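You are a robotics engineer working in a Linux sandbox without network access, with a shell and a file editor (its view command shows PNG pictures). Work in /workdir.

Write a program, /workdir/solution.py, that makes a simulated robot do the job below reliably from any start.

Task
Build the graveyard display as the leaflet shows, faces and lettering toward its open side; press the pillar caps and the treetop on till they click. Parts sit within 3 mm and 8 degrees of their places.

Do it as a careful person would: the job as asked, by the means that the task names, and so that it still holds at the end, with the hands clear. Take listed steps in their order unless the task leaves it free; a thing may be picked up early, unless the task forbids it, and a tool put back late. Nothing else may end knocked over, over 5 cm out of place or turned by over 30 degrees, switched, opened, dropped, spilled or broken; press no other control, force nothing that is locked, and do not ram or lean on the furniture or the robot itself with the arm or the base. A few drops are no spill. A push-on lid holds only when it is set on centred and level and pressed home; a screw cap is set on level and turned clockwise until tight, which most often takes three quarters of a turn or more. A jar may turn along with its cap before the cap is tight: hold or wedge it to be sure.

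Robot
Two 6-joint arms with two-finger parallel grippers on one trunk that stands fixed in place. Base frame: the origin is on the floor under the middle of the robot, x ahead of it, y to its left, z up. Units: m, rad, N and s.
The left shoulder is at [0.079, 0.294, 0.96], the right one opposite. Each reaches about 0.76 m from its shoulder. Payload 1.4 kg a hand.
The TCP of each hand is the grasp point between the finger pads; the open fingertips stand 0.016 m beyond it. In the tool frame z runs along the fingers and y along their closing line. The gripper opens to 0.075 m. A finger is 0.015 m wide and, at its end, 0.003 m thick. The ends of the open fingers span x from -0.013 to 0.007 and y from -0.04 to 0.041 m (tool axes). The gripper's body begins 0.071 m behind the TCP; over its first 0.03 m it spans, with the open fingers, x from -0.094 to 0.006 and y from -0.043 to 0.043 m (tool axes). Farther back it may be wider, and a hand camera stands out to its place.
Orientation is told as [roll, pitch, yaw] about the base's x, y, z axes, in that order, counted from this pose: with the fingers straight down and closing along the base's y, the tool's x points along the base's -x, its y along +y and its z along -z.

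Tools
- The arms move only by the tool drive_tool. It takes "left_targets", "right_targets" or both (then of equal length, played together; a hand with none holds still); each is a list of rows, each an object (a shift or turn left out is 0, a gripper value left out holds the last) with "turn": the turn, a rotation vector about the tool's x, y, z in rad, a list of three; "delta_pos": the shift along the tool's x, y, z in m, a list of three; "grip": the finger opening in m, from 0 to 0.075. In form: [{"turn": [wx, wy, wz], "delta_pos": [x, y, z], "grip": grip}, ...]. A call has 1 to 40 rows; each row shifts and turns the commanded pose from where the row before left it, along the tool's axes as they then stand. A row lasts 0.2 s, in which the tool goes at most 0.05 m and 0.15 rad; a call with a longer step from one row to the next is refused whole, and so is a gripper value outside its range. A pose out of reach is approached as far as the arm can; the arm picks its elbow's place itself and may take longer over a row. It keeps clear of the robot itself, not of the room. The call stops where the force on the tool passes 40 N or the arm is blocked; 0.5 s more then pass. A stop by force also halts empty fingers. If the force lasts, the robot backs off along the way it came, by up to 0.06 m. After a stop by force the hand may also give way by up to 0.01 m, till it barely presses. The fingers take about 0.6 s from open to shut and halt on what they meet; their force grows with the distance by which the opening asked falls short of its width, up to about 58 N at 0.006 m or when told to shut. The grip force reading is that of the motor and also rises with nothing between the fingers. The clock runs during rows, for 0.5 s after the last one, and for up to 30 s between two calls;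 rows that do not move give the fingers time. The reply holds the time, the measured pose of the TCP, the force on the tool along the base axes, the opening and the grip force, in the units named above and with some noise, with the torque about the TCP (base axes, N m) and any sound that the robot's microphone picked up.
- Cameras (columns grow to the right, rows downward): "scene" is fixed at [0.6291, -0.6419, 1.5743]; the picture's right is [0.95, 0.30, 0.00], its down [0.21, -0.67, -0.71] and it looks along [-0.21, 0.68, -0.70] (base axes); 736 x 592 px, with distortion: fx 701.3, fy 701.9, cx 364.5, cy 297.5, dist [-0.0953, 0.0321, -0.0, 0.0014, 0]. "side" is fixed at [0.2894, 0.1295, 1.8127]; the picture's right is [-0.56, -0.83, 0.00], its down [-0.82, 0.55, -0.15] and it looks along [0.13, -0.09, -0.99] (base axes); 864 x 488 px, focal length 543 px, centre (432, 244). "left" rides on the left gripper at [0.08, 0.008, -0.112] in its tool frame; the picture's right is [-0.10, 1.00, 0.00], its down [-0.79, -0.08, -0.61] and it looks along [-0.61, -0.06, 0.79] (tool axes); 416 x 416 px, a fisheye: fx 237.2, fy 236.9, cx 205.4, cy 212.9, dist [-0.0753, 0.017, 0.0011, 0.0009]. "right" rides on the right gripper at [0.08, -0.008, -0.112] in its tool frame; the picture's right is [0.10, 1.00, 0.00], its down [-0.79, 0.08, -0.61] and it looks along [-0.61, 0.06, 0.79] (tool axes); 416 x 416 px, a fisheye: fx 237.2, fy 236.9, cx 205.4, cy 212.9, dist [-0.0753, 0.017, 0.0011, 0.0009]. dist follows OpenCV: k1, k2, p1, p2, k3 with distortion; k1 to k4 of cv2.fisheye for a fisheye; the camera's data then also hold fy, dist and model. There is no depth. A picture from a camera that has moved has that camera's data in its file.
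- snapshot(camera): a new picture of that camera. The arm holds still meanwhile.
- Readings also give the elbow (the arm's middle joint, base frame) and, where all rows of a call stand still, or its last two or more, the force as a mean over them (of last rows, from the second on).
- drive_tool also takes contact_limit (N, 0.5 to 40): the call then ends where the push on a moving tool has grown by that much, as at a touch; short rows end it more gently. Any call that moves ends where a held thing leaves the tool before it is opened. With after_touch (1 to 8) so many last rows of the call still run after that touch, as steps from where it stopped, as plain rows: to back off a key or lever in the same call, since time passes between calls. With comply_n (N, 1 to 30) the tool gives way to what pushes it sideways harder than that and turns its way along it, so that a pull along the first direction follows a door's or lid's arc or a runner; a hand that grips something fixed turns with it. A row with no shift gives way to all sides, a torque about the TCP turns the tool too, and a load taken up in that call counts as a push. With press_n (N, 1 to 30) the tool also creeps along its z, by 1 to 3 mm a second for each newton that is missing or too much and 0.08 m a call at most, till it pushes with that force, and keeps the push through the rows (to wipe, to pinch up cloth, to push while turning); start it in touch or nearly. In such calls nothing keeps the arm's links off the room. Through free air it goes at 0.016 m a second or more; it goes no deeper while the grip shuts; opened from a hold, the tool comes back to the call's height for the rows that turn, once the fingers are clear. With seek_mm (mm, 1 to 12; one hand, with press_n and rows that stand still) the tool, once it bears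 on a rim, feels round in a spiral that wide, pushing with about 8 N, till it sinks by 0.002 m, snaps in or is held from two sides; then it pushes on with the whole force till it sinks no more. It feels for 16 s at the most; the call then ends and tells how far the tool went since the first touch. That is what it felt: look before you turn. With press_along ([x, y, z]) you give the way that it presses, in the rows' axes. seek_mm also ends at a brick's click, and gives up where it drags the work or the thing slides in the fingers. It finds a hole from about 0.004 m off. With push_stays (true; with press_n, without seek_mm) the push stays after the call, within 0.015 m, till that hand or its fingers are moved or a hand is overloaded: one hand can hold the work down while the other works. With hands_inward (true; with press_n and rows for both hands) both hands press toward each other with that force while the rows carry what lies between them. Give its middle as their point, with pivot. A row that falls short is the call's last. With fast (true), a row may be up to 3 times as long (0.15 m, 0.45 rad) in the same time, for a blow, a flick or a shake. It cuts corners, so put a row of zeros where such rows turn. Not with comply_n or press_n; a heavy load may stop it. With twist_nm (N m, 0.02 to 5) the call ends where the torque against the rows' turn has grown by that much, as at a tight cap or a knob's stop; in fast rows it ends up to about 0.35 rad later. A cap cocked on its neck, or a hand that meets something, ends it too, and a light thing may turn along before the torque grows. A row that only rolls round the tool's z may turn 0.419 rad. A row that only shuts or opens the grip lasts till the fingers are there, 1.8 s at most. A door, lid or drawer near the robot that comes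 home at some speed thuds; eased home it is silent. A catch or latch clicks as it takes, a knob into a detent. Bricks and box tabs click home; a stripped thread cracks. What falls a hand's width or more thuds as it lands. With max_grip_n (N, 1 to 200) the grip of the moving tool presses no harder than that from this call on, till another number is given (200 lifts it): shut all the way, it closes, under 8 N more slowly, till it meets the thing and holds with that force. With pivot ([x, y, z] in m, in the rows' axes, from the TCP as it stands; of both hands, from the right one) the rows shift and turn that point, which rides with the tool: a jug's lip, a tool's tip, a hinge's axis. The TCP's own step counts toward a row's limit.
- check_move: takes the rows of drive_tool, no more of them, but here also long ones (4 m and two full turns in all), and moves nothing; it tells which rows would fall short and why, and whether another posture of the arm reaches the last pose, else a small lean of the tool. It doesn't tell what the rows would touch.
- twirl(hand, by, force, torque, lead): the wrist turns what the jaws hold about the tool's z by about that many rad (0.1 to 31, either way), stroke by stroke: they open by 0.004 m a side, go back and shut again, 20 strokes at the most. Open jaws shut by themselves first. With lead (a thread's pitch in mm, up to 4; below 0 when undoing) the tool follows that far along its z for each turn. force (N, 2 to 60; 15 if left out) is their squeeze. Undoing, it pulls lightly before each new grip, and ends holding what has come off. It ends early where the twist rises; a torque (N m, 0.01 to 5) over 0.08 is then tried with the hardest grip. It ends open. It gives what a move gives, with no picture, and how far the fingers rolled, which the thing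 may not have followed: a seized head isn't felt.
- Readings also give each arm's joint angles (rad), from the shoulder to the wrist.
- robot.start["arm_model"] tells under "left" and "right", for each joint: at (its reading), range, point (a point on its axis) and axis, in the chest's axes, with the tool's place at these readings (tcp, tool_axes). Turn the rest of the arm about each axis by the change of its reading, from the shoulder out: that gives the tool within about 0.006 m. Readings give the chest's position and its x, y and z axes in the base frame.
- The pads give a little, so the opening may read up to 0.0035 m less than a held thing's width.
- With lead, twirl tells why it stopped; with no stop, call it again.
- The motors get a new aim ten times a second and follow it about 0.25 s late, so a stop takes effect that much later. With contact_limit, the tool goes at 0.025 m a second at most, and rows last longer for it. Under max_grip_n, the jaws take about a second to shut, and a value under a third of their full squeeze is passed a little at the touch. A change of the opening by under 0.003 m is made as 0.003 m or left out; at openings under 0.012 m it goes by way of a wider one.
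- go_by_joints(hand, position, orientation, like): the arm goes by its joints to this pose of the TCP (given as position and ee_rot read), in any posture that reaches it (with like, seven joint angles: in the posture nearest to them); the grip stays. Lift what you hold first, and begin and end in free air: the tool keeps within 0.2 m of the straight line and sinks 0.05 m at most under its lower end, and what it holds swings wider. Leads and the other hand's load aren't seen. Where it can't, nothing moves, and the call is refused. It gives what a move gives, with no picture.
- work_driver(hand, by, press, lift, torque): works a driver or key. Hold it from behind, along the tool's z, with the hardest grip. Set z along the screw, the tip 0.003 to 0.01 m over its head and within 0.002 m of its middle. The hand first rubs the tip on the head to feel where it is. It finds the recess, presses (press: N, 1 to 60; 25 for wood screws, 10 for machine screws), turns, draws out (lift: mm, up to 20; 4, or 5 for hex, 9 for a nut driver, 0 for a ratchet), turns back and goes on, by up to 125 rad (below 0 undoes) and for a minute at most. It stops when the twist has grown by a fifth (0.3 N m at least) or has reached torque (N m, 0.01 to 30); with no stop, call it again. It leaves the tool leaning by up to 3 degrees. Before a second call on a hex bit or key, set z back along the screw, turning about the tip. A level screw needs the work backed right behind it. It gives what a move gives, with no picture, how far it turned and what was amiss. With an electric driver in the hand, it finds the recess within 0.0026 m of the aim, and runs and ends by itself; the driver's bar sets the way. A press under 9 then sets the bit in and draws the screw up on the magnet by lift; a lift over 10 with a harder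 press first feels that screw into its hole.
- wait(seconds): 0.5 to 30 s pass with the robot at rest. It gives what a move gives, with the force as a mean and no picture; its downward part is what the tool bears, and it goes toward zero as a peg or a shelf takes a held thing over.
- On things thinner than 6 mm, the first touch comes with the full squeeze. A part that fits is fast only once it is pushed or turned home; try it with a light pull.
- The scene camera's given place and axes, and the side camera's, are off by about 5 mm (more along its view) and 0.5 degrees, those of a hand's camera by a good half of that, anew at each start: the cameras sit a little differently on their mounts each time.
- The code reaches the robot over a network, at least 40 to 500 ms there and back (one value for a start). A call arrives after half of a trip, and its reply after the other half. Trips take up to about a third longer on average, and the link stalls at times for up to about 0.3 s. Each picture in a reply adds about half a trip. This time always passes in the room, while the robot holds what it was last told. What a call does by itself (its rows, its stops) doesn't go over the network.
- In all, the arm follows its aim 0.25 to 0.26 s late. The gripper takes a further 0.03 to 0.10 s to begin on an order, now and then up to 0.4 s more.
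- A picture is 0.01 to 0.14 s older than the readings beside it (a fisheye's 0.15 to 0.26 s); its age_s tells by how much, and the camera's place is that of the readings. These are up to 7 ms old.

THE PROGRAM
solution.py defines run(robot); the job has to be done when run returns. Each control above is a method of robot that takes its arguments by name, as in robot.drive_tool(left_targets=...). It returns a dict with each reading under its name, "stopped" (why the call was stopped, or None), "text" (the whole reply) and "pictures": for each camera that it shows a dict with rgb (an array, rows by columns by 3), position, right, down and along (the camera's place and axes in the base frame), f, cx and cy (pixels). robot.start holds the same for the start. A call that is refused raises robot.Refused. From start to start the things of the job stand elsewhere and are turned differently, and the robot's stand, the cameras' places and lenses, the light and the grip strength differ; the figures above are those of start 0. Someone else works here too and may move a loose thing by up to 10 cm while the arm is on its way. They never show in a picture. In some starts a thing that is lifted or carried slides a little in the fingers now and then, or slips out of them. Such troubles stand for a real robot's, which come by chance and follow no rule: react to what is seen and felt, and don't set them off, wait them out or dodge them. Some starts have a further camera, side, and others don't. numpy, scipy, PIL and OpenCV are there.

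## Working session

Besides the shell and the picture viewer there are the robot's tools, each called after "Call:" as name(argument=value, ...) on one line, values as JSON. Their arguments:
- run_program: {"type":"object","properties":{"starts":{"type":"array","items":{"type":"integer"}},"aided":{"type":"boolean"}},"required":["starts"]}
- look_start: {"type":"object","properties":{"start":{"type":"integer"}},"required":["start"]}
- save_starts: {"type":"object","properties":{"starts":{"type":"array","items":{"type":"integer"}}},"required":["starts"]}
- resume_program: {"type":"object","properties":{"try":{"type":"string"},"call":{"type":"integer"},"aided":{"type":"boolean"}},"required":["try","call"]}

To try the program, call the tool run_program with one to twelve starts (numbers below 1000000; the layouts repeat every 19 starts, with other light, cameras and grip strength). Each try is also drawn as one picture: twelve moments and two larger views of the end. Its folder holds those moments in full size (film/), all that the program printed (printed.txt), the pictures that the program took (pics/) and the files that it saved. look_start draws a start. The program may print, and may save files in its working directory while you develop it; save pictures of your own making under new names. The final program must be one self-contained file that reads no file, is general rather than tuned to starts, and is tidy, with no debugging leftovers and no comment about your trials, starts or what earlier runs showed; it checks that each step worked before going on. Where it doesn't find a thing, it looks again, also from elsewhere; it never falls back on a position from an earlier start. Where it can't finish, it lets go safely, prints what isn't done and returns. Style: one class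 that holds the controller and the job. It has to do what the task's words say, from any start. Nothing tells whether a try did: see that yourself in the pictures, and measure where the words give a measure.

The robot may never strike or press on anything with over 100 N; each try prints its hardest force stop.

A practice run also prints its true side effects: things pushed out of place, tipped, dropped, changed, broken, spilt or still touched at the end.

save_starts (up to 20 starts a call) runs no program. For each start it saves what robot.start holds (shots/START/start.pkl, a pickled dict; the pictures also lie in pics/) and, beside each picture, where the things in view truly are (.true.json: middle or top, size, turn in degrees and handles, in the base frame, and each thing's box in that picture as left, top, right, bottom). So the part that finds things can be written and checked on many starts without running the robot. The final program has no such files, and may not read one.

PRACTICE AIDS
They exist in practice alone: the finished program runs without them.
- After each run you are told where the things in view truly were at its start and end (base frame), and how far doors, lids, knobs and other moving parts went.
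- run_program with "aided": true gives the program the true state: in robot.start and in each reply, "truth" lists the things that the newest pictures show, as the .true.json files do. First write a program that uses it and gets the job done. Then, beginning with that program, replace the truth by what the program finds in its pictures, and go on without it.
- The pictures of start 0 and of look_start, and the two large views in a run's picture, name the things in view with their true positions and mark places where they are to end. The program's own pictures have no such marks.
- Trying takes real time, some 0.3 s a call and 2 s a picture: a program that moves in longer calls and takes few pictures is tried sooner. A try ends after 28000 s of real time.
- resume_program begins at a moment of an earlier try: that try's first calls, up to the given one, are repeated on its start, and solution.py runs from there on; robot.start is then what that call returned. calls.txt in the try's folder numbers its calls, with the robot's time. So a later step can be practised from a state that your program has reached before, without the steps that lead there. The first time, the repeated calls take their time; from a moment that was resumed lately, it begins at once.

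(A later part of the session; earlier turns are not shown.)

```bash
cd /workdir; cat src/h_handle.py
```

```text
    # ------------------------------------------------------------ handling

    def travel(self, arm, tool, gap=None, rest=0):
        """Bring the tool to a pose by a clear route, setting the fingers on the way."""
        goal = solve_arm(arm.side, inverse(arm.root.place) @ tool)[0]
        for strictness in (0.75, 0.6, 0.45, 0.3):
            postures = self.route(arm, goal, arm.gap if gap is None else gap, strictness)
            if postures is not None:
                break
        else:
            raise RuntimeError("no clear route")
        path, before = [], arm.angles
        for posture in postures[1:]:
            q = posture - arm.flaws[6:12]
            q = posture - flaw_table(arm.side, q, np.sign(q - before)) @ arm.flaws
            rows = int(np.max(np.abs(q - before) / [0.05, 0.06, 0.07, 0.1, 0.1, 0.1])) + 2
            path += [before + (q - before) * (0.5 - 0.5 * np.cos(np.pi * k / rows)) for k in range(1, rows + 1)]
            before = q
        arm.parked = False
        self.follow(arm, path, rest, **({} if gap is None else {"grip": gap}))
        if norm(self.where(arm)[:3, 3] - tool[:3, 3]) > 0.025:
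            raise RuntimeError("the arm did not get through")

    def park(self, arm):
        if not arm.parked:
            self.travel(arm, pose((0.28, 0.45 * arm.side, 0.98), hand_turn(0, 15 * DEG)))
            arm.parked = True

    def retreat(self, arm):
        """Draw the hand up out of whatever stands on the table."""
        if not arm.held and self.where(arm)[2, 3] < TABLE + 0.08:
            self.glide(arm, self.where(arm) @ pose(-Z * 0.025), 3)
        rise = TABLE + 0.11 + 0.03 * bool(arm.held) - self.where(arm)[2, 3]
        tools = np.array([shifted(self.where(arm), Z * share * rise) for share in (1, 0.75, 0.5, 0.25)])
        fitting = np.isfinite(self.strain(arm, tools)[1])
        if rise > 0.005 and fitting.any():
            self.glide(arm, tools[fitting.argmax()], 5)

    def check_room(self, arm, tool, gap, without):
        """Make sure that the arm can take this pose as things are known to stand now."""
        postures, strain = self.strain(arm, tool[None])
        if not np.isfinite(strain[0]) or self.room_for(arm, postures, gap, self.obstacles(without))[0] < -1.5 * MM:
            raise RuntimeError("there is no room for the hand")

    def widest(self, thing, move):
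        """The widest useful opening with which the fingers get to a thing."""
        postures = self.strain(move.arm, self.stance(thing) @ move.grasp @ np.array([pose(-Z * back) for back in (0, 0.015, 0.03)]))[0]
        obstacles = self.obstacles([thing])
        room = self.room_for(move.arm, postures, move.opening, obstacles).min()
        for extra in (10 * MM, 6 * MM, 3 * MM):
            if self.room_for(move.arm, postures, move.opening + extra, obstacles).min() > min(room - 0.2 * MM, (OPENING + extra) / 2):
                return min(move.opening + extra, WIDE)
        return move.opening

    def approach(self, arm, tool):
        """Bring the tool to a pose along its fingers, anew if it lands beside it. Tells whether it got there."""
        trim, back = np.zeros(3), -STAND_OFF * tool[:3, 2]
        for allowed in (2 * MM, 2.5 * MM, 3.2 * MM, 4.5 * MM):
            self.land(arm, shifted(tool, -trim), apply(tool, FINGERTIPS), back)
            error = (self.where(arm) - tool)[:3, 3]
            self.note("landed", difference(self.where(arm), tool), arm)
            if norm(error) < allowed:
                return True
            if norm(error) > 7 * MM:
                break
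            trim += 0.4 * error
        self.glide(arm, shifted(tool, back), 4)
        return False

    def reach(self, thing, move):
        """Bring the fingers to a thing, after a last look at it."""
        arm, gap = move.arm, move.opening and self.widest(thing, move)
        self.park(self.other(arm))
        self.travel(arm, self.stance(thing) @ move.grasp @ pose(-Z * STAND_OFF), gap or None, 3)
        if not gap:
            self.set_grip(arm, 0, max_grip_n=200)
            if arm.gap > 1.5 * MM:
                self.set_grip(arm, 30 * MM)
                raise RuntimeError("the fingers have shut on something")
        view = self.snapshot(arm)
        if thing is self.plinth or thing.parent is self.plinth:
            self.need_plinth(view)
        if thing is not self.plinth:
            self.loosen(thing, (0.5, 0.5, 0, 2 * (thing.parent is self.rack), 0, 1))
            self.find_again(view, thing, (6, 6, 2, 3, 3, 10))
        self.notice_gaps(view)
        tool = self.stance(thing) @ move.grasp
        self.check_room(arm, tool, gap, [thing, None if gap else self.seated.get("trunk")])
        if not self.approach(arm, tool):
            self.shake(thing)
            raise RuntimeError(f"the fingers do not get to the {thing.kind.name}")

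    def shake(self, thing):
        """Allow that the fingers have pushed a thing aside or askew."""
        self.loosen(thing, (3, 3, 0, 0, 0, 3) if thing is self.plinth else (3, 3, 0.5, 5, 5, 6))

    def pinch(self, thing, move):
        arm = move.arm
        self.reach(thing, move)
        self.set_grip(arm, 0, max_grip_n=12 if move.leaning else 200)
        self.note("grip", arm, move)
        if not -4.5 * MM < arm.gap - move.width < (12 if move.leaning else 4) * MM:
            self.release(arm, move.opening)
            self.shake(thing)
            raise RuntimeError(f"the fingers did not get the {thing.kind.name}")

    def take(self, thing, move):
        """Pinch a thing as the move says and lift it. A slanting pinch stays light until the thing is out of its slot."""
        arm = move.arm
        self.pinch(thing, move)
        start, across = self.where(arm), (self.stance(thing) @ move.held)[:3, 1]
        self.unseat(thing)
        self.attach(thing, arm)
        held = thing.place @ move.held
        middle = apply(held, move.spot)
        thing.place = shifted(turned_about(thing.place, middle, least_turn(held[:3, 1], Y)), -Y * middle[1])
        settled = thing.slot.start + np.array([1, 3, 5])
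        self.covariance[settled] = self.covariance[:, settled] = 0
        arm.held, arm.pinch, thing.setbacks = thing, middle * [1, 0, 1], 0
        askew = 5 if move.leaning and thing.kind.name != "fence" else 0.7
        self.loosen(thing, (1.5, 0.25, 2.5, askew, 4, askew) if move.leaning else (0.3, 0.25, 0.3, 0.7, 1, 0.7), arm.pinch)
        if move.leaning:
            self.draw_out(arm, across * (across @ start[:3, 2]))
        self.glide(arm, shifted(start, Z * move.lift), 5, 3)
        self.track_held(self.snapshot(arm))

    def draw_out(self, arm, slant):
        """Pull ever harder on a thing that a slanting pinch may jam in its slot, until it comes. Then hold it fast."""
        start, risen = self.where(arm), 0
        for force in np.arange(2, 16, 1.5):
            self.press(arm, self.readings_for(arm, shifted(start, Z * risen)), force * (Z + 0.5 * slant), apply(self.where(arm), arm.pinch))
            risen = (self.where(arm) - start)[2, 3]
            self.note("pull", force, arm.gap * 1e3, difference(self.where(arm), start) / UNITS)
            if risen > 12 * MM:
                break
        self.send(arm, [arm.command] * 3, grip=0, max_grip_n=200)

    def release(self, arm, gap):
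        """Let go and draw the hand back along its fingers."""
        if arm.held:
            self.attach(arm.held, None)
            arm.held = None
        if gap:
            self.set_grip(arm, gap)
        self.glide(arm, self.where(arm) @ pose(-Z * STAND_OFF), 4, 3)

    def track_held(self, view):
        """Find how the held thing lies in the fingers now."""
        arm, thing = view.arm, view.arm.held
        self.loosen(thing, (0.15, 0.03, 0.15, 0.1, 0.3, 0.1), arm.pinch)
        if arm.gap < 1.2 * MM:
            self.drop(arm)
        if self.screened(view, thing):
            return
        for slack in ((1, 0.1, 3, 0.5, 4, 0.5), (4, 0.5, 5, 3, 20, 3)):
            if self.track(view, thing, slack, arm.pinch):
                return
        raise RuntimeError(f"the {thing.kind.name} is not held as it should be")

    def put_down(self, thing, move):
        """Set the held thing on the table."""
        arm = move.arm
        goal = move.tool @ inverse(move.held)
        self.travel(arm, shifted(goal, Z * 0.03) @ inverse(thing.place), rest=3)
        view = self.snapshot(arm)
        self.loosen(thing, (0.15, 0.03, 0.15, 0.1, 0.3, 0.1), arm.pinch)
        self.track(view, thing, (1, 0.1, 3, 0.5, 4, 0.5), arm.pinch)
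        self.glide(arm, shifted(goal, -Z * 0.5 * MM) @ inverse(thing.place), 6, 1, free=False)
        self.release(arm, move.width + OPENING)
        if lean_of(thing.place) < (thing.kind.rights + 8) * DEG:
            middle = apply(thing.place, thing.shape.middle)
            upright = turn(least_turn(thing.place[:3, 2], Z)) @ thing.place[:3, :3]
            self.reset(thing, None, resting(thing.shape, upright, *middle[:2]), (2, 2, 0.1, 0.1, 0.1, 3))
        else:
            self.loosen(thing, (1.5, 1.5, 1, 3, 3, 4))
        self.find_again(self.snapshot(arm), thing, (6, 6, 1, 5, 5, 10))

    def seat_pose(self, seat):
        """Where a seat truly is, given how the parts that carry it stand."""
        place = self.where(getattr(self, seat.base)) @ seat.place
        tops = [apply(self.where(self.seated[name]), (0, 0, 0.06)) for name in seat.on if name in self.seated]
        if tops and len(tops) == len(seat.on):
            place[:2, 3] = np.mean(tops, 0)[:2]
        if len(tops) == 2:
            place[:3, :3] = rot_z(np.arctan2(*(tops[1] - tops[0])[1::-1]))
        return place

    def need_plinth(self, view):
        """Track the plinth in a view and tell whether it shows there. If it has been moved, all plans are void."""
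        before = self.where(self.plinth)
        seen = self.watch_plinth(view)
        if self.plinth.lost or norm(self.where(self.plinth)[:3, 3] - before[:3, 3]) > 0.012:
            raise RuntimeError("the plinth is not where it was")
        return seen

    def sight_seat(self, arm, seat):
        """Look at the held thing and at what is to carry it."""
        view = self.snapshot(arm)
        self.track_held(view)
        seen = self.need_plinth(view) if seat.base == "plinth" else self.track(view, getattr(self, seat.base), np.zeros(6))
        for name in seat.on:
            self.loosen(self.seated[name], (0.1, 0.1, 0, 0.15, 0.15, 0.3))
            if self.track(view, self.seated[name], (0.3, 0.3, 0.3, 1, 1, 2)):
                seen = True
            else:
                self.doubtful |= self.in_plain_sight(view, self.seated[name])
        if not seen and seat.base == "plinth":
            self.doubtful = True
            raise RuntimeError(f"the {seat.name}'s place is not in sight")

    def likely_gap(self, thing, seat, misses):
        """The shift from the seat that is most likely to fit, given the tool poses that did not."""
        base = getattr(self, seat.base)
        slope = both(self.where(base)[:3, :3]) @ self.relate(base, thing)[1]
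        spread = (slope @ self.covariance @ slope.T)[:2, :2]
        grid = np.stack(np.meshgrid(*[np.arange(-24, 25) * 0.25 * MM] * 2), -1)
        belief = 0
        for share, wider in ((0.7, spread + np.eye(2) * (0.35 * MM) ** 2), (0.3, 6 * spread + np.eye(2) * (0.8 * MM) ** 2)):
            belief += share / np.sqrt(np.linalg.det(wider)) * np.exp(-0.5 * np.sum(grid @ np.linalg.inv(wider) * grid, -1))
        middle = self.seat_pose(seat)[:2, 3]
        for miss in misses:
            tried = (self.where(base) @ miss @ thing.place)[:2, 3] - middle
            belief *= 1 - 0.6 * np.exp(-0.5 * np.sum((grid - tried) ** 2, -1) / (0.55 * MM) ** 2)
        return np.r_[grid.reshape(-1, 2)[blurred(belief, 2.5).argmax()], 0]

    def insert(self, thing, seat, move):
        """Lower the held thing into its seat. Where it meets the rim, lift it and try again."""
        arm, base = move.arm, getattr(self, seat.base)
        spin = pose(rotation=self.seat_pose(seat)[:3, :3].T @ (move.tool @ inverse(move.held))[:3, :3])

        def tool(height, aside=np.zeros(3)):
            return shifted(self.seat_pose(seat) @ spin, aside + Z * height) @ inverse(thing.place)

        def offset():
            return self.where(thing)[:3, 3] - self.seat_pose(seat)[:3, 3]

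        def lower(height, rows, rest=1):
            self.glide(arm, shifted(aim, Z * (height - offset()[2] + (self.where(arm) - aim)[2, 3])), rows, rest, free=False)

        def sink():
            """Go down by stages for as long as the thing follows, then see that it has not just slid in the fingers."""
            while True:
                before = offset()[2]
                lower(max(before - 13 * MM, -4 * MM), 4, 2)
                if not 2 * MM < offset()[2] < before - 5 * MM:
                    break
            self.track_held(self.snapshot(arm))
            self.note("down", offset(), aside, seat, arm)
            return ((offset()[2] < max(5 * MM, 0.35 * rim) or seat.clicks) and norm(offset()[:2]) < 5 * MM
                    and lean_of(self.where(thing)) < 12 * DEG)

        rim = seat.depth
        self.travel(arm, tool(rim + HOVER), rest=3)
        self.sight_seat(arm, seat)
        self.check_room(arm, tool(0), move.width, [thing])
        trim, gain, misses = np.zeros(3), 0.8, []
        for attempt in range(18):
            looking = attempt % 6 == 0
            height = rim + (7 if looking else 0.5) * MM
            aside = self.likely_gap(thing, seat, misses)
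            aim = tool(height, aside - trim)
            self.land(arm, aim, self.seat_pose(seat)[:3, 3] + Z * height, Z * 12 * MM, 3 if looking else 1)
            error = (offset() - aside - Z * height) * [1, 1, looking]
            self.note("hover", offset(), aside, seat, arm)
            trim, gain = trim + gain * error, max(0.3, gain / (1 + gain))
            if looking:
                self.sight_seat(arm, seat)
            elif norm(error) < 1.8 * MM:
                misses.append(self.relate(base, arm)[0])
                lower(max(rim - 7 * MM, -2 * MM), 4)
                misses.append(self.relate(base, arm)[0])
                self.note("try", offset(), aside, seat, arm)
                if seat.kind.name == "cap":
                    thing.fast = offset()[2] < rim - 1.5 * MM and self.click(arm, thing.place[:3, 3], self.where(thing)[:3, 3])
                    if thing.fast:
                        return
                elif offset()[2] < rim - 3 * MM:
                    if sink():
                        return
                    lower(rim + 3 * MM, 3)
                    self.check_room(arm, tool(0), move.width, [thing])
                elif len(misses) <= 2:
                    touching = self.relate(base, thing)[0]
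                    touching[2, 3] += rim - 0.7 * MM - offset()[2]
                    self.fuse([sighting(base, thing, touching, np.diag([0, 0, (0.7 * MM) ** -2, 0, 0, 0]))])
        self.glide(arm, tool(rim + HOVER), 3)
        thing.setbacks, self.doubtful = thing.setbacks + 1, self.doubtful or bool(seat.on)
        raise RuntimeError(f"the {thing.kind.name} does not go in")

    def click(self, arm, tip, over, hardest=34):
        """Press down ever harder with a point of the tool, keeping it over a point, for as long as something resists.

        Tells whether something clicked."""
        start = shifted(self.where(arm), (over - apply(self.where(arm), tip)) * [1, 1, 0])
        point, trim, heard = apply(start, tip), np.zeros(3), self.clicks
        for force in range(6, hardest + 1, 4):
            drift = apply(self.where(arm), tip) - point
            if norm(drift) > (8 + 0.2 * force) * MM:
                break
            trim -= 0.6 * drift * [1, 1, 0]
            reply = self.press(arm, self.readings_for(arm, shifted(start, trim + drift * Z)), -Z * force, point)
            self.note("press", force, (apply(self.where(arm), tip) - point) / MM, arm.force, reply["stopped"], self.clicks - heard)
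            if self.clicks > heard or reply["stopped"]:
                break
        self.press(arm, arm.angles, np.zeros(3), point)
        return self.clicks > heard

    def place(self, thing, seat, move):
        """Put the held thing into a seat, let go and see how it stands."""
        arm, base = move.arm, getattr(self, seat.base)
        self.insert(thing, seat, move)
        self.release(arm, move.width + OPENING)
        loose = seat.clicks and not thing.fast
        place = inverse(self.where(base)) @ pose(self.seat_pose(seat)[:3, 3] + Z * 3 * MM * loose, rot_z(yaw_of(thing.place)))
        self.reset(thing, base, place, (0.7, 0.7, 2, 2, 2, 3) if loose else (0.3, 0.3, 0.3, 1, 1, 2))
        view = self.snapshot(arm)
        self.watch_plinth(view)
        expected, known = thing.place, self.covariance.copy()
        if not (self.track(view, thing, (3, 3, 5, 6, 6, 6)) and self.sits(thing, seat)):
            thing.place, self.covariance, self.doubtful = expected, known, True
        self.note("placed", thing, seat, not self.doubtful)
        if seat.base == "plinth":
            self.seated[seat.name] = thing

    def sits(self, thing, seat):
        """Whether a part is in its seat; one that is yet to be pressed on may still stand higher."""
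        place, goal = self.where(thing), self.seat_pose(seat)
        step = (place[:3, 3] - goal[:3, 3]) / MM
        spin = wrap(yaw_of(place) - yaw_of(goal), 2 * np.pi / thing.kind.turns)
        if seat.clicks:
            return thing.fast or norm(step[:2]) < 3 and step[2] < 7
        return (thing.faced and norm(step[:2]) < 2.8 and -4 < step[2] < 2.5 and lean_of(place) < 7 * DEG
                and (thing.kind.turns == ROUND or abs(spin) < (5 if thing.kind.name in ("doll", "ghost") else 10) * DEG))

    def carry(self, things, goals=None, seat=None):
        """Make the next move toward bringing one of the things to a goal pose, or out of the way."""
        self.busy = things[0]
        move = self.plan(things, goals, seat)
        if not move and self.busy.failures and self.busy.parent not in self.arms:
            move = self.make_room(things, goals, seat)
        if not move and self.busy.parent in self.arms:
            move = self.any_way_down(self.busy)
        if not move:
            raise RuntimeError(f"no way to move the {self.busy.kind.name}")
        thing = self.busy = move.thing
        self.note("plan", thing, seat.name if seat else "aside " + thing.kind.name, move)
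        if not move.arm.held:
            self.take(thing, move)
            slip = difference(inverse(thing.place), move.held)
            if norm(slip[:3]) > 6 * MM or norm(slip[3:]) > 8 * DEG:
                return
        if move.seat:
            self.place(thing, move.seat, move)
        else:
            self.put_down(thing, move)

    def press_treetop(self, seat):
        """Press the treetop on with the shut fingers in its fork, holding the trunk upright."""
        tree = self.busy = self.seated[seat.name]
        options, obstacles = [], self.obstacles([tree, self.seated["trunk"]])
        for arm in self.arms:
            tools = self.where(tree) @ FORK_PRESSES
            postures, strain = self.strain(arm, np.array([tools, tools @ pose(-Z * STAND_OFF)]))
            costs = strain.max(0) + np.where(self.room_for(arm, postures[0], 0, obstacles) > 2 * MM, 0, np.inf)
            costs += 0.4 * (np.arange(len(tools)) > 1) + self.chance.exponential(0.3 * tree.failures, len(tools))
            options += [Record(arm=arm, grasp=grasp, opening=0, cost=cost) for grasp, cost in zip(FORK_PRESSES, costs)]
        move = min(options, key=lambda move: move.cost)
        if not np.isfinite(move.cost):
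            raise RuntimeError("the treetop is out of reach")
        self.note("fork", move.arm.name, move.cost)
        self.reach(tree, move)
        home = pose((self.where(self.plinth) @ seat.place)[:3, 3], rot_z(yaw_of(self.where(tree))))
        tree.fast |= self.click(move.arm, FINGERTIPS, apply(home, FORK), 10 if tree.fast else 34)
        self.release(move.arm, 0)
        self.reset(tree, self.plinth, inverse(self.where(self.plinth)) @ home, (1.5, 1.5, 0.5 if tree.fast else 2.5, 2, 2, 3))
        view = self.snapshot(move.arm)
        self.watch_plinth(view)
        if not self.track(view, tree, (6, 6, 2, 6, 6, 8)) and not tree.fast:
            self.lose(tree)
        self.note("placed", tree, seat, tree.fast)
        if not self.done(seat):
            self.doubtful = True
            raise RuntimeError("the treetop is not on yet")
```

```bash
cd /workdir; cat src/i_job.py src/z_run.py; cat src/d_grasps.py
```

```text
    # ------------------------------------------------------------ moving the plinth within reach

    def hardship(self, places):
        """For poses of the plinth: how hard the arms would find it to fill the open seats."""
        roots = np.array([arm.root.place[:2, 3] for arm in self.arms])
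        fetching = (np.maximum(np.linalg.norm(roots - self.where(self.rack)[:2, 3], axis=1) - 0.56, 0) / 0.05) ** 2
        total = np.zeros(len(places))
        for seat in SEATS:
            if self.done(seat):
                continue
            if seat.kind.name == "fence":
                strains = [self.strain(arm, (places @ seat.place)[:, None] @ FENCE_HOLDS)[1].min(1) for arm in self.arms]
                total += np.minimum(np.min(strains + (fetching - fetching.min())[:, None], 0), 30)
            else:
                distances = np.linalg.norm((places @ seat.place)[:, None, :2, 3] - roots, axis=-1).min(1)
                total += (np.maximum(distances - (0.5 if seat.clicks else 0.54), 0) / (0.04 if seat.clicks else 0.06)) ** 2
        return total

    def better_place(self):
        """A shift of the plinth that is worth making and the parts in its way, or None."""
        here, bench = self.where(self.plinth), self.where(self.rack)
        now = self.hardship(here[None])[0]
        if now < (12 if self.drags else 5):
            return None
        grid = np.stack(np.meshgrid(np.arange(-0.03, 0.42, 0.01), np.arange(-0.175, 0.02, 0.01), [0]), -1).reshape(-1, 3)
        shifts = (apply(bench, grid) - here[:3, 3]) * [1, 1, 0]
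        places = np.array([shifted(here, shift) for shift in shifts])
        corners = (inverse(bench) @ places) @ np.array([(x * MM, y * MM, 0, 1) for x, y in CORNERS.values()]).T
        costs = self.hardship(places) + 6 * np.linalg.norm(shifts, axis=1) + (np.maximum(-0.225 - corners[:, 1].min(1), 0) / 0.015) ** 4
        shifts, costs = shifts[costs < now], costs[costs < now]
        ways = np.linspace(0, 1, 7)[:, None, None, None] * (shifts @ here[:3, :3])[:, None, :2]
        blockers = []
        for thing in self.things:
            points = thinned(apply(inverse(here) @ self.where(thing), thing.kind.points)[:, :2], 0.012)
            if thing is self.leaflet:
                points = apply(inverse(here) @ self.where(thing), np.linspace((-0.21, 0, 0), (0.21, 0, 0), 30))[:, :2]
            if thing.lost or thing is self.plinth or thing.parent is self.plinth:
                continue
            room = np.abs(points - ways).max(-1).min(-1) - 0.084
            if thing in self.parts and thing.parent is None:
                blocking = (room.min(0) < np.minimum(0.012, room[0] - 0.002)) | (room[-1] < 0.012)
                blockers.append((thing, blocking))
                costs = costs + 0.7 * blocking
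            else:
                costs = costs + np.where(room.min(0) < np.minimum(0.008, room[0] - 0.001), np.inf, 0)
        if not len(costs) or costs.min() > now - 2:
            return None
        best = costs.argmin()
        self.note("drag", shifts[best] * 1e3, now, costs[best], [thing.kind.name for thing, blocking in blockers if blocking[best]])
        return shifts[best], [thing for thing, blocking in blockers if blocking[best]]

    def drag(self, shift):
        """Slide the plinth, holding it by two free pegs or by a part that stands in a square pocket."""
        self.busy, options = self.plinth, []
        riders = [thing for thing in self.things if thing is self.plinth or thing.parent is self.plinth]
        carriers = {name for seat in SEATS if seat.name in self.seated for name in seat.on}
        for handle in [self.plinth] + [thing for name, thing in self.seated.items() if name not in carriers
                                       and thing.kind.name in ("mound", "headstone", "pillar")]:
            grasps = grasp_table(handle.kind)
            station = self.source_station(handle, grasps)
            station.costs += self.make_station(grasps, shifted(station.place, shift)).costs
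            station.checked = np.isinf(station.costs)
            for index, arm in enumerate(self.arms):
                self.check_station(station, grasps, index, np.zeros(len(grasps.costs)), self.obstacles([handle]))
                costs = np.where(station.checked[index], station.costs[index], np.inf)
                for choice in zip(*np.unravel_index(np.argsort(costs, None)[:5], costs.shape)):
                    move = make_move(arm, grasps, *choice)
                    move.thing, move.cost = handle, costs[choice]
                    postures = self.strain(arm, (shifted(station.place, shift) @ move.grasp)[None])[0]
                    if np.isfinite(move.cost) and self.room_for(arm, postures, move.opening, self.obstacles(riders))[0] > 2 * MM:
                        options.append(move)
        if not options:
            raise RuntimeError("the plinth cannot be brought within reach")
        move = min(options, key=lambda move: move.cost)
        self.note("handle", move.thing.kind.name, move.arm.name, move.cost, move.width * 1e3)
        self.pinch(move.thing, move)
        arm, start = move.arm, self.where(move.arm)
        self.glide(arm, shifted(start, shift), 4 + int(norm(shift) / 0.008), 1, free=False)
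        place = self.where(arm) @ inverse(start) @ self.where(self.plinth)
        self.reset(self.plinth, None, pose((*place[:2, 3], TABLE), rot_z(yaw_of(place))), (2, 2, 0, 0, 0, 2))
        self.release(arm, move.opening)
        self.drags += 1
        self.need_plinth(self.snapshot(arm))

    # ------------------------------------------------------------ the job

    def done(self, seat):
        thing = self.seated.get(seat.name)
        if thing and seat.name == "treetop":
            return thing.fast and norm((thing.place[:3, 3] - seat.place[:3, 3])[:2]) < 2.5 * MM
        return bool(thing)

    def locked(self, seat):
        """Whether a seat's part carries another, or is shut in by a cap."""
        return any(seat.name in other.on or other.clicks and set(other.on) & set(seat.on)
                   for other in SEATS if other.name in self.seated and other is not seat)

    def take_stock(self):
        """Count the parts as seated that sit in their seats."""
        for seat in SEATS:
            thing = self.occupant(seat)
            if (seat.name not in self.seated and thing and self.sits(thing, seat) and all(name in self.seated for name in seat.on)
                    and (thing.fast or seat.kind.name != "cap")):
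                self.attach(thing, self.plinth)
                self.seated[seat.name] = thing

    def second_opinion(self, view, thing):
        """The step from where a part on the plinth is taken to be to where one view shows it, or None if it is not there.

        What the view cannot tell is not a number."""
        known = self.covariance.copy()
        self.loosen(thing, SEAT_DOUBT)
        found, self.covariance = self.fit(view, thing), known
        if not found or found.misfit > 0.9 or found.backing < -0.1:
            return None
        camera = self.relate(self.plinth, view.arm.camera)[0]
        scaled = both(camera[:3, :3]) * (SEAT_DOUBT * UNITS)[:, None]
        left = np.diag(np.linalg.inv(np.eye(6) + scaled @ found.information @ scaled.T))
        self.note("opinion", thing, found, np.where(left < 0.5, difference(camera @ found.place, thing.place) / UNITS, np.nan))
        return np.where(left < 0.5, difference(camera @ found.place, thing.place), np.nan)

    def audit(self):
        """Look at the display from several sides and count out the parts that most views show to be amiss."""
        seats = [seat for seat in SEATS if seat.name in self.seated]
        middles = np.array([apply(self.where(self.seated[seat.name]), seat.kind.shape.middle) for seat in seats])
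        opinions = {seat.name: [] for seat in seats}
        for view in islice(self.views_of(middles + Z * 0.012, np.ones((len(seats), len(SIDES))), self.arms, 0.18), 4):
            for seat in seats:
                if not self.plinth.lost and self.in_plain_sight(view, self.seated[seat.name]):
                    opinions[seat.name].append(self.second_opinion(view, self.seated[seat.name]))
        self.doubtful = self.plinth.lost
        for seat in seats[::-1]:
            thing, steps = self.seated[seat.name], [step for step in opinions[seat.name] if step is not None]
            thing.place = nudged(thing.place, np.nanmedian(steps + [np.zeros(6)], 0))
            self.note("placed", thing, seat, self.sits(thing, seat), len(steps), len(opinions[seat.name]))
            if thing.fast or self.locked(seat):
                continue
            if len(opinions[seat.name]) > 2 * len(steps):
                self.lose(thing)
            elif not self.sits(thing, seat):
                self.loosen(thing, SEAT_DOUBT)
                self.unseat(thing)

    def fill(self, seat):
        """Make the next move toward filling a seat."""
        things = [arm.held for arm in self.arms if arm.held] or [
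            thing for thing in self.parts if thing.kind is seat.kind and not thing.lost and thing not in self.seated.values()]
        if not things:
            raise RuntimeError(f"no {seat.kind.name} is to be found")
        if not things[0].faced and things[0].parent not in self.arms:
            self.busy = things[0]
            self.inspect(things[0])
        if things[0].faced:
            spins = FACE_SPINS[::3] if seat.name == "treetop" else FACE_SPINS[:1]
            self.carry(things, self.seat_pose(seat) @ spins, seat)
        else:
            spots = self.free_spots(things[0], self.obstacles(things))
            self.carry(things, [pose((x, y, TABLE), rot_z(yaw * DEG)) for x, y in spots for yaw in (-110, -90, -70)])

    def step(self):
        """Do the next thing that the job needs. Tells whether there was any."""
        self.busy, self.reserved = None, []
        held = [arm.held for arm in self.arms if arm.held]
        if not self.surveyed:
            self.survey()
            return True
        if self.plinth.lost:
            self.search(self.plinth)
            return True
        self.take_stock()
        seat = next((seat for seat in SEATS if not self.done(seat)), None)
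        stage = "whole" if seat is None else seat.kind.name if seat.kind.name in ("pillar", "cap") else None
        lost = [thing for thing in self.parts if thing.lost and thing.searches < (4 if seat and thing.kind is seat.kind else 2)]
        strays = [thing for thing in self.parts if not thing.lost and thing not in self.seated.values() and not held
                  and np.all(np.abs(apply(self.relate(self.plinth, thing)[0], thing.shape.middle)[:2]) < 0.09)]
        patience = len(self.seated) + sum(thing.failures for thing in self.parts)
        better = seat and self.plinth.failures < 3 + patience and self.better_place()
        if better:
            swept = [apply(shifted(self.where(self.plinth), k * better[0]), self.plinth.shape.solids[0].corners) for k in (0, 1)]
            self.reserved = [make_obstacle(model([solid(np.vstack(swept) / MM, "grass")]), np.eye(4), 0.012)]
        if self.doubtful and self.seated:
            self.audit()
        elif held and (better or seat is None or held[0].kind is not seat.kind or held[0].setbacks > 1 and held[0].setbacks % 3 != 1):
            self.carry(held)
        elif lost and not held:
            self.search(min(lost, key=lambda thing: thing.searches))
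        elif stage and stage not in self.audited and not held:
            self.audit()
            if all(self.done(other) for other in SEATS[:SEATS.index(seat) if seat else None]):
                self.audited.add(stage)
        elif seat is None:
            return False
        elif any(thing.kind is not seat.kind for thing in strays):
            self.carry([thing for thing in strays if thing.kind is not seat.kind][:1])
        elif better and better[1]:
            self.carry(better[1])
        elif better:
            self.drag(better[0])
        elif seat.name in self.seated:
            self.press_treetop(seat)
        else:
            self.fill(seat)
        return True

    def blame(self, thing):
        """Count a failure against a thing. After every second one a loose part is looked for anew."""
        thing.failures += 1
        thing.setbacks += 1
        if thing.failures % 2 == 0 and thing in self.parts and thing.parent not in self.arms and thing not in self.seated.values():
            self.lose(thing)

    def build(self):
        """Work until the display stands, or until too much has gone wrong."""
        troubles, shaken = 0, False
        for _ in range(200):
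            self.note("keep", "")
            try:
                if shaken:
                    shaken = False
                    for arm in self.arms:
                        self.retreat(arm)
                if not self.step():
                    break
            except Exception as trouble:
                self.note("trouble", trouble)
                print(f"Setback: {trouble}.")
                troubles, shaken = troubles + 1, True
                if self.busy:
                    self.blame(self.busy)
                if troubles > 30:
                    break
        self.finish()

    def let_go(self, arm):
        """Lower what the hand holds until it touches, and release it."""
        if arm.held:
            lowest = apply(self.where(arm.held), arm.held.shape.corners)[:, 2].min()
            self.glide(arm, shifted(self.where(arm), Z * (TABLE - lowest)), 12, free=False, contact_limit=8)
            self.release(arm, arm.gap + OPENING)

    def finish(self):
        """Let go, draw both hands clear and say what is not done."""
        for action, arm in product((self.let_go, self.retreat, self.park), self.arms):
            try:
                action(arm)
            except Exception as trouble:
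                print(f"Setback with the {arm.name} arm: {trouble}.")
        undone = [seat.name for seat in SEATS if not self.done(seat)]
        print("Not done: " + ", ".join(undone) + "." if undone else "The graveyard display is built.")


def run(robot):
    Builder(robot).build()
# ---------------------------------------------------------------- room for the arm

def row_of_balls(start, end, radius, count):
    return np.c_[np.linspace(start, end, count), np.full(count, radius)] * MM


def finger_balls(fine):
    """Balls (x, y, z, radius) that cover the finger on the tool's +y side when the hand is shut."""
    tip, stem = hand_shape(1, 0).solids[:2]
    groups = [(skin(model([tip]), 0.0035 if fine else 0.01), 0), (skin(model([stem]), 0.009 if fine else 0.02), 1.5 * MM)]
    return np.vstack([np.c_[points, np.full(len(points), radius)] for points, radius in groups]
                     + [row_of_balls((-70, y, -67), (-96, y, -67), 6, 4) for y in (8, 20)])


FINGER_BALLS = {fine: finger_balls(fine) for fine in (False, True)}
PALM_BALLS = np.vstack([row_of_balls((-2, y, -81), (-88, y, -81), 12, 6) for y in (-34, -12, 12, 34)]
                       + [row_of_balls((-44, 0, -100), (-44, 0, -175), 32, 4), row_of_balls((-82, 0, -98), (0, 0, 0), 18, 1)])
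LINK_BALLS = [(1, row_of_balls((0, 0, 130), (0, 0, 264), 42, 4)), (2, row_of_balls((-55, 0, 30), (-60, 0, 245), 38, 7)),
              (3, row_of_balls((0, 0, 40), (-62, 0, 68), 43, 2))]


def hand_balls(sides, gap, fine):
    """Balls that cover the hand, with the camera as it sits on the given sides, in the tool's frame."""
    finger = FINGER_BALLS[fine] + [0, gap / 2, 0, 0]
    cameras = [row_of_balls((-10, 0, -112), (75, 8 * side, -121), 8, 9) for side in sides]
    cameras += [row_of_balls((88.5, 9 * side, -123), (0, 0, 0), 17, 1) for side in sides]
    return np.vstack([finger, finger * [1, -1, 1, 1], PALM_BALLS] + cameras)


def lowest_of_hand(tools, gaps):
    """Roughly, the height of the hand's lowest point in each of many poses."""
    ups, fingers = tools[:, 2], np.array([(6.3, 2.7, 15.5), (-4.8, 2.7, 15.5), (-20.9, 5.3, -4.3), (-100, 22, -63)]) * MM
    heights = ups[:, ::2] @ fingers[:, ::2].T - np.abs(ups[:, 1:2]) * (fingers[:, 1] + gaps[:, None] / 2)
    return ups[:, 3] + np.minimum(heights.min(1), ups[:, :3] @ (0.0885, 0, -0.123) - 0.02)


def carried(places, balls):
    """The middles of the balls for each of many poses, as x, y and z tables."""
    rows = np.moveaxis(places[:, :3], 1, 0).astype(np.float32)
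    return rows @ np.c_[balls[:, :3], np.ones(len(balls))].T.astype(np.float32)


def make_obstacle(shape, place, margin=0.0):
    solids = moved(shape.solids, place)
    lows, highs = (np.array([pick(part.corners, 0) for part in solids]) for pick in (np.min, np.max))
    return Record(solids=solids, lows=lows, highs=highs, margin=margin)


def clearance(middles, radii, obstacles, horizon=0.02):
    """For each row of balls, the least room between them and the obstacles, up to a horizon."""
    room = np.full(middles.shape[1], horizon)
    low, high = (middles - radii).min(2), (middles + radii).max(2)
    for obstacle in obstacles:
        reach = horizon + obstacle.margin
        start, end = obstacle.lows.min(0)[:, None] - reach, obstacle.highs.max(0)[:, None] + reach
        rows = np.flatnonzero(np.all((high > start) & (low < end), 0))
        if not len(rows):
            continue
        near = middles[:, rows]
        row, ball = np.nonzero(np.all((near + radii > start[..., None]) & (near - radii < end[..., None]), 0))
        points = near[:, row, ball]
        gaps = np.full(len(row), reach)
        for part, start, end in zip(obstacle.solids, obstacle.lows, obstacle.highs):
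            boxed = np.maximum(start[:, None] - points, points - end[:, None]).max(0) - radii[ball]
            close = np.flatnonzero(boxed < gaps)
            outside = (part.normals @ points[:, close] - part.offsets[:, None]).max(0) - radii[ball[close]]
            gaps[close] = np.minimum(gaps[close], np.maximum(outside, boxed[close]))
        np.minimum.at(room, rows[row], gaps - obstacle.margin)
    return room


# ---------------------------------------------------------------- grasps

PAD_SPOTS = np.array([(-0.5, 0, 10.5), (-2, 0, 4), (0.3, 0, 13.5)]) * MM
PAD_EDGE = np.array([4.5, 0, 11]) * MM
OPENING = 9 * MM
WIDE = 75 * MM
STAND_OFF = 45 * MM
HOVER = 26 * MM
FINGERTIPS = np.array([0.75, 0, 15.5]) * MM
FORK = np.array([0, -1.5, 20.5]) * MM
FORK_PRESSES = np.array([pose(FORK, hand_turn(yaw * DEG, 15 * DEG)) @ pose(-FINGERTIPS) for yaw in (0, 180, 50, 230, 117, 297)])
FENCE_HOLDS = np.array([pose((x, 0, 0.039), hand_turn(yaw * DEG, tilt * DEG)) @ pose(-PAD_SPOTS[0])
                        for x, yaw, tilt in product((-0.03, 0, 0.03), (0, 180), (0, 20, 40))])
PAST_TWIGS = [((0, 0, z), closing + 180 * (tilt > 0), tilt, 17)
              for z, closing, tilt in product((4, 6), range(-6, 10, 3), (-57, -54, -51, -48, -34, -31, 70, 73, 76, 79))]
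FENCE_LEANS = (0, -8, 8, -14, 14, -20, 20, -26, 26, -32, 32)


def pad_spots(kind):
    """Where on the pads a kind may be held. The pads' very ends would squeeze a rod out."""
    return PAD_SPOTS[:{"fence": 1, "trunk": 2}.get(kind.name, 3)]


def room_round(kind, tools, gaps, back):
    """The room that the fingers, opened so wide and drawn back so far, have beside the thing that they pinch."""
    room, own = np.zeros(len(tools)), [make_obstacle(kind.bulk, np.eye(4))]
    for gap in np.unique(gaps):
        balls, alike = hand_balls((-1, 1), gap, True), np.flatnonzero(gaps == gap)
        for rows in np.array_split(alike, 1 + len(alike) // 300):
            room[rows] = clearance(carried(tools[rows] @ pose(-Z * back), balls), balls[:, 3], own, 0.002)
    return room


def make_grasps(kind, families):
    """A table of pinches by family and variant. Any variant of a family leaves the thing held alike.

    A family gives the hold and poses askew to it from which the thing settles into it, the width, and the spot on the pads."""
    tools, widths, spots = (np.array(column) for column in zip(*families))
    kept = room_round(kind, tools[:, 0], widths, 0) > -1.6 * MM
    tools, widths, spots = tools[kept], widths[kept], spots[kept]
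    skews = np.linalg.norm(np.cross(tools[:, :, :3, 1], tools[:, :1, :3, 1]), axis=-1)
    openings = widths[:, None] + OPENING + np.round(12 * skews) * 2 * MM
    middles = tools[:, 0, :3, 3] + (tools[:, 0, :3, :3] @ spots[..., None])[..., 0]
    costs = (spots[:, 2:] > 12 * MM) + skews / (8 * DEG) + 8 * np.abs(middles[:, :1])
    costs += 250 * np.abs(middles[:, 1:2]) * (kind.name != "plinth")
    for column, back in product(range(tools.shape[1]), (0, 0.012, 0.026)):
        rows = np.flatnonzero(np.isfinite(costs[:, 0] + costs[:, column]))
        room = room_round(kind, tools[rows, column], openings[rows, column], back)
        costs[rows, column] += np.where(room > 0.3 * MM, 2 - room / MM, np.inf)
    kept = np.isfinite(costs[:, 0])
    columns = np.tile(np.arange(tools.shape[1]), kind.turns)
    spins = np.repeat([pose(rotation=rot_z(2 * np.pi * k / kind.turns)) for k in range(kind.turns)], tools.shape[1], 0)
    return Record(tools=spins @ tools[kept][:, columns], held=spins @ tools[kept, :1], openings=openings[kept][:, columns],
                  costs=costs[kept][:, columns], widths=widths[kept], spots=spots[kept], leaning=columns > 0, spins=spins)


def grasp_table(kind):
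    """The usual ways to pinch a kind."""
    if not kind.grasps:
        leans, pinches, families = FENCE_LEANS if kind.name == "fence" else (0,), PAST_TWIGS * (kind.name == "treetop"), []
        for middle, yaw, width in kind.pinches:
            yaws = np.arange(12, 372, 15) if yaw is None else np.arange(yaw, yaw + 360, 90 if kind.turns == 4 else 180)
            pinches += product([middle], yaws[yaws - yaws[0] < 360 / kind.turns], range(-180, 180, 10), [width])
        for (middle, closing, tilt, width), spot in product(pinches, pad_spots(kind)):
            attitude = hand_turn((closing - 90) * DEG, tilt * DEG)
            tools = [pose(np.multiply(middle, MM), rot_x(lean * DEG) @ attitude) @ pose(-spot) for lean in leans]
            families.append((tools, width * MM, spot))
        kind.grasps = make_grasps(kind, families)
    return kind.grasps


def settled_lines(kind, yaw, lines):
    """For fingers that close askew along these lines of a thing's frame: the lines along which they end up holding it."""
    bearings = np.arctan2(lines[:, 1], lines[:, 0])
    if yaw is not None:
        bearings -= wrap(bearings - yaw * DEG, np.pi / 2 if kind.turns == 4 else np.pi)
    return np.c_[np.cos(bearings), np.sin(bearings), np.zeros(len(lines))]


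def with_hold(grasps, hold, width, spot):
    """The table with a hand's present hold as its first family."""
    tools, row = grasps.spins @ hold, np.zeros(len(grasps.spins))
    first = dict(tools=tools, held=tools, openings=row + width + OPENING, costs=row, widths=width, spots=spot)
    return Record(leaning=grasps.leaning, **{name: np.concatenate([[value], getattr(grasps, name)]) for name, value in first.items()})


def make_move(arm, grasps, family, variant):
    return Record(arm=arm, width=grasps.widths[family], spot=grasps.spots[family],
                  grasp=grasps.tools[family, variant], held=grasps.held[family, variant],
                  opening=grasps.openings[family, variant], leaning=grasps.leaning[variant])


def approaches(tools, rise):
    """The tool poses, and poses on the ways to them along the fingers and from above."""
    return np.array([tools] + [way for k in (0.4, 1) for way in (tools @ pose(-Z * k * STAND_OFF), pose(Z * k * rise) @ tools)])


def resting(shape, rotation, x, y, floor=TABLE):
    """The pose of a shape that is turned so and lies on a floor with its middle over x, y."""
    middle = rotation @ shape.middle
    return pose((x - middle[0], y - middle[1], floor - (shape.corners @ rotation[2]).min()), rotation)
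```

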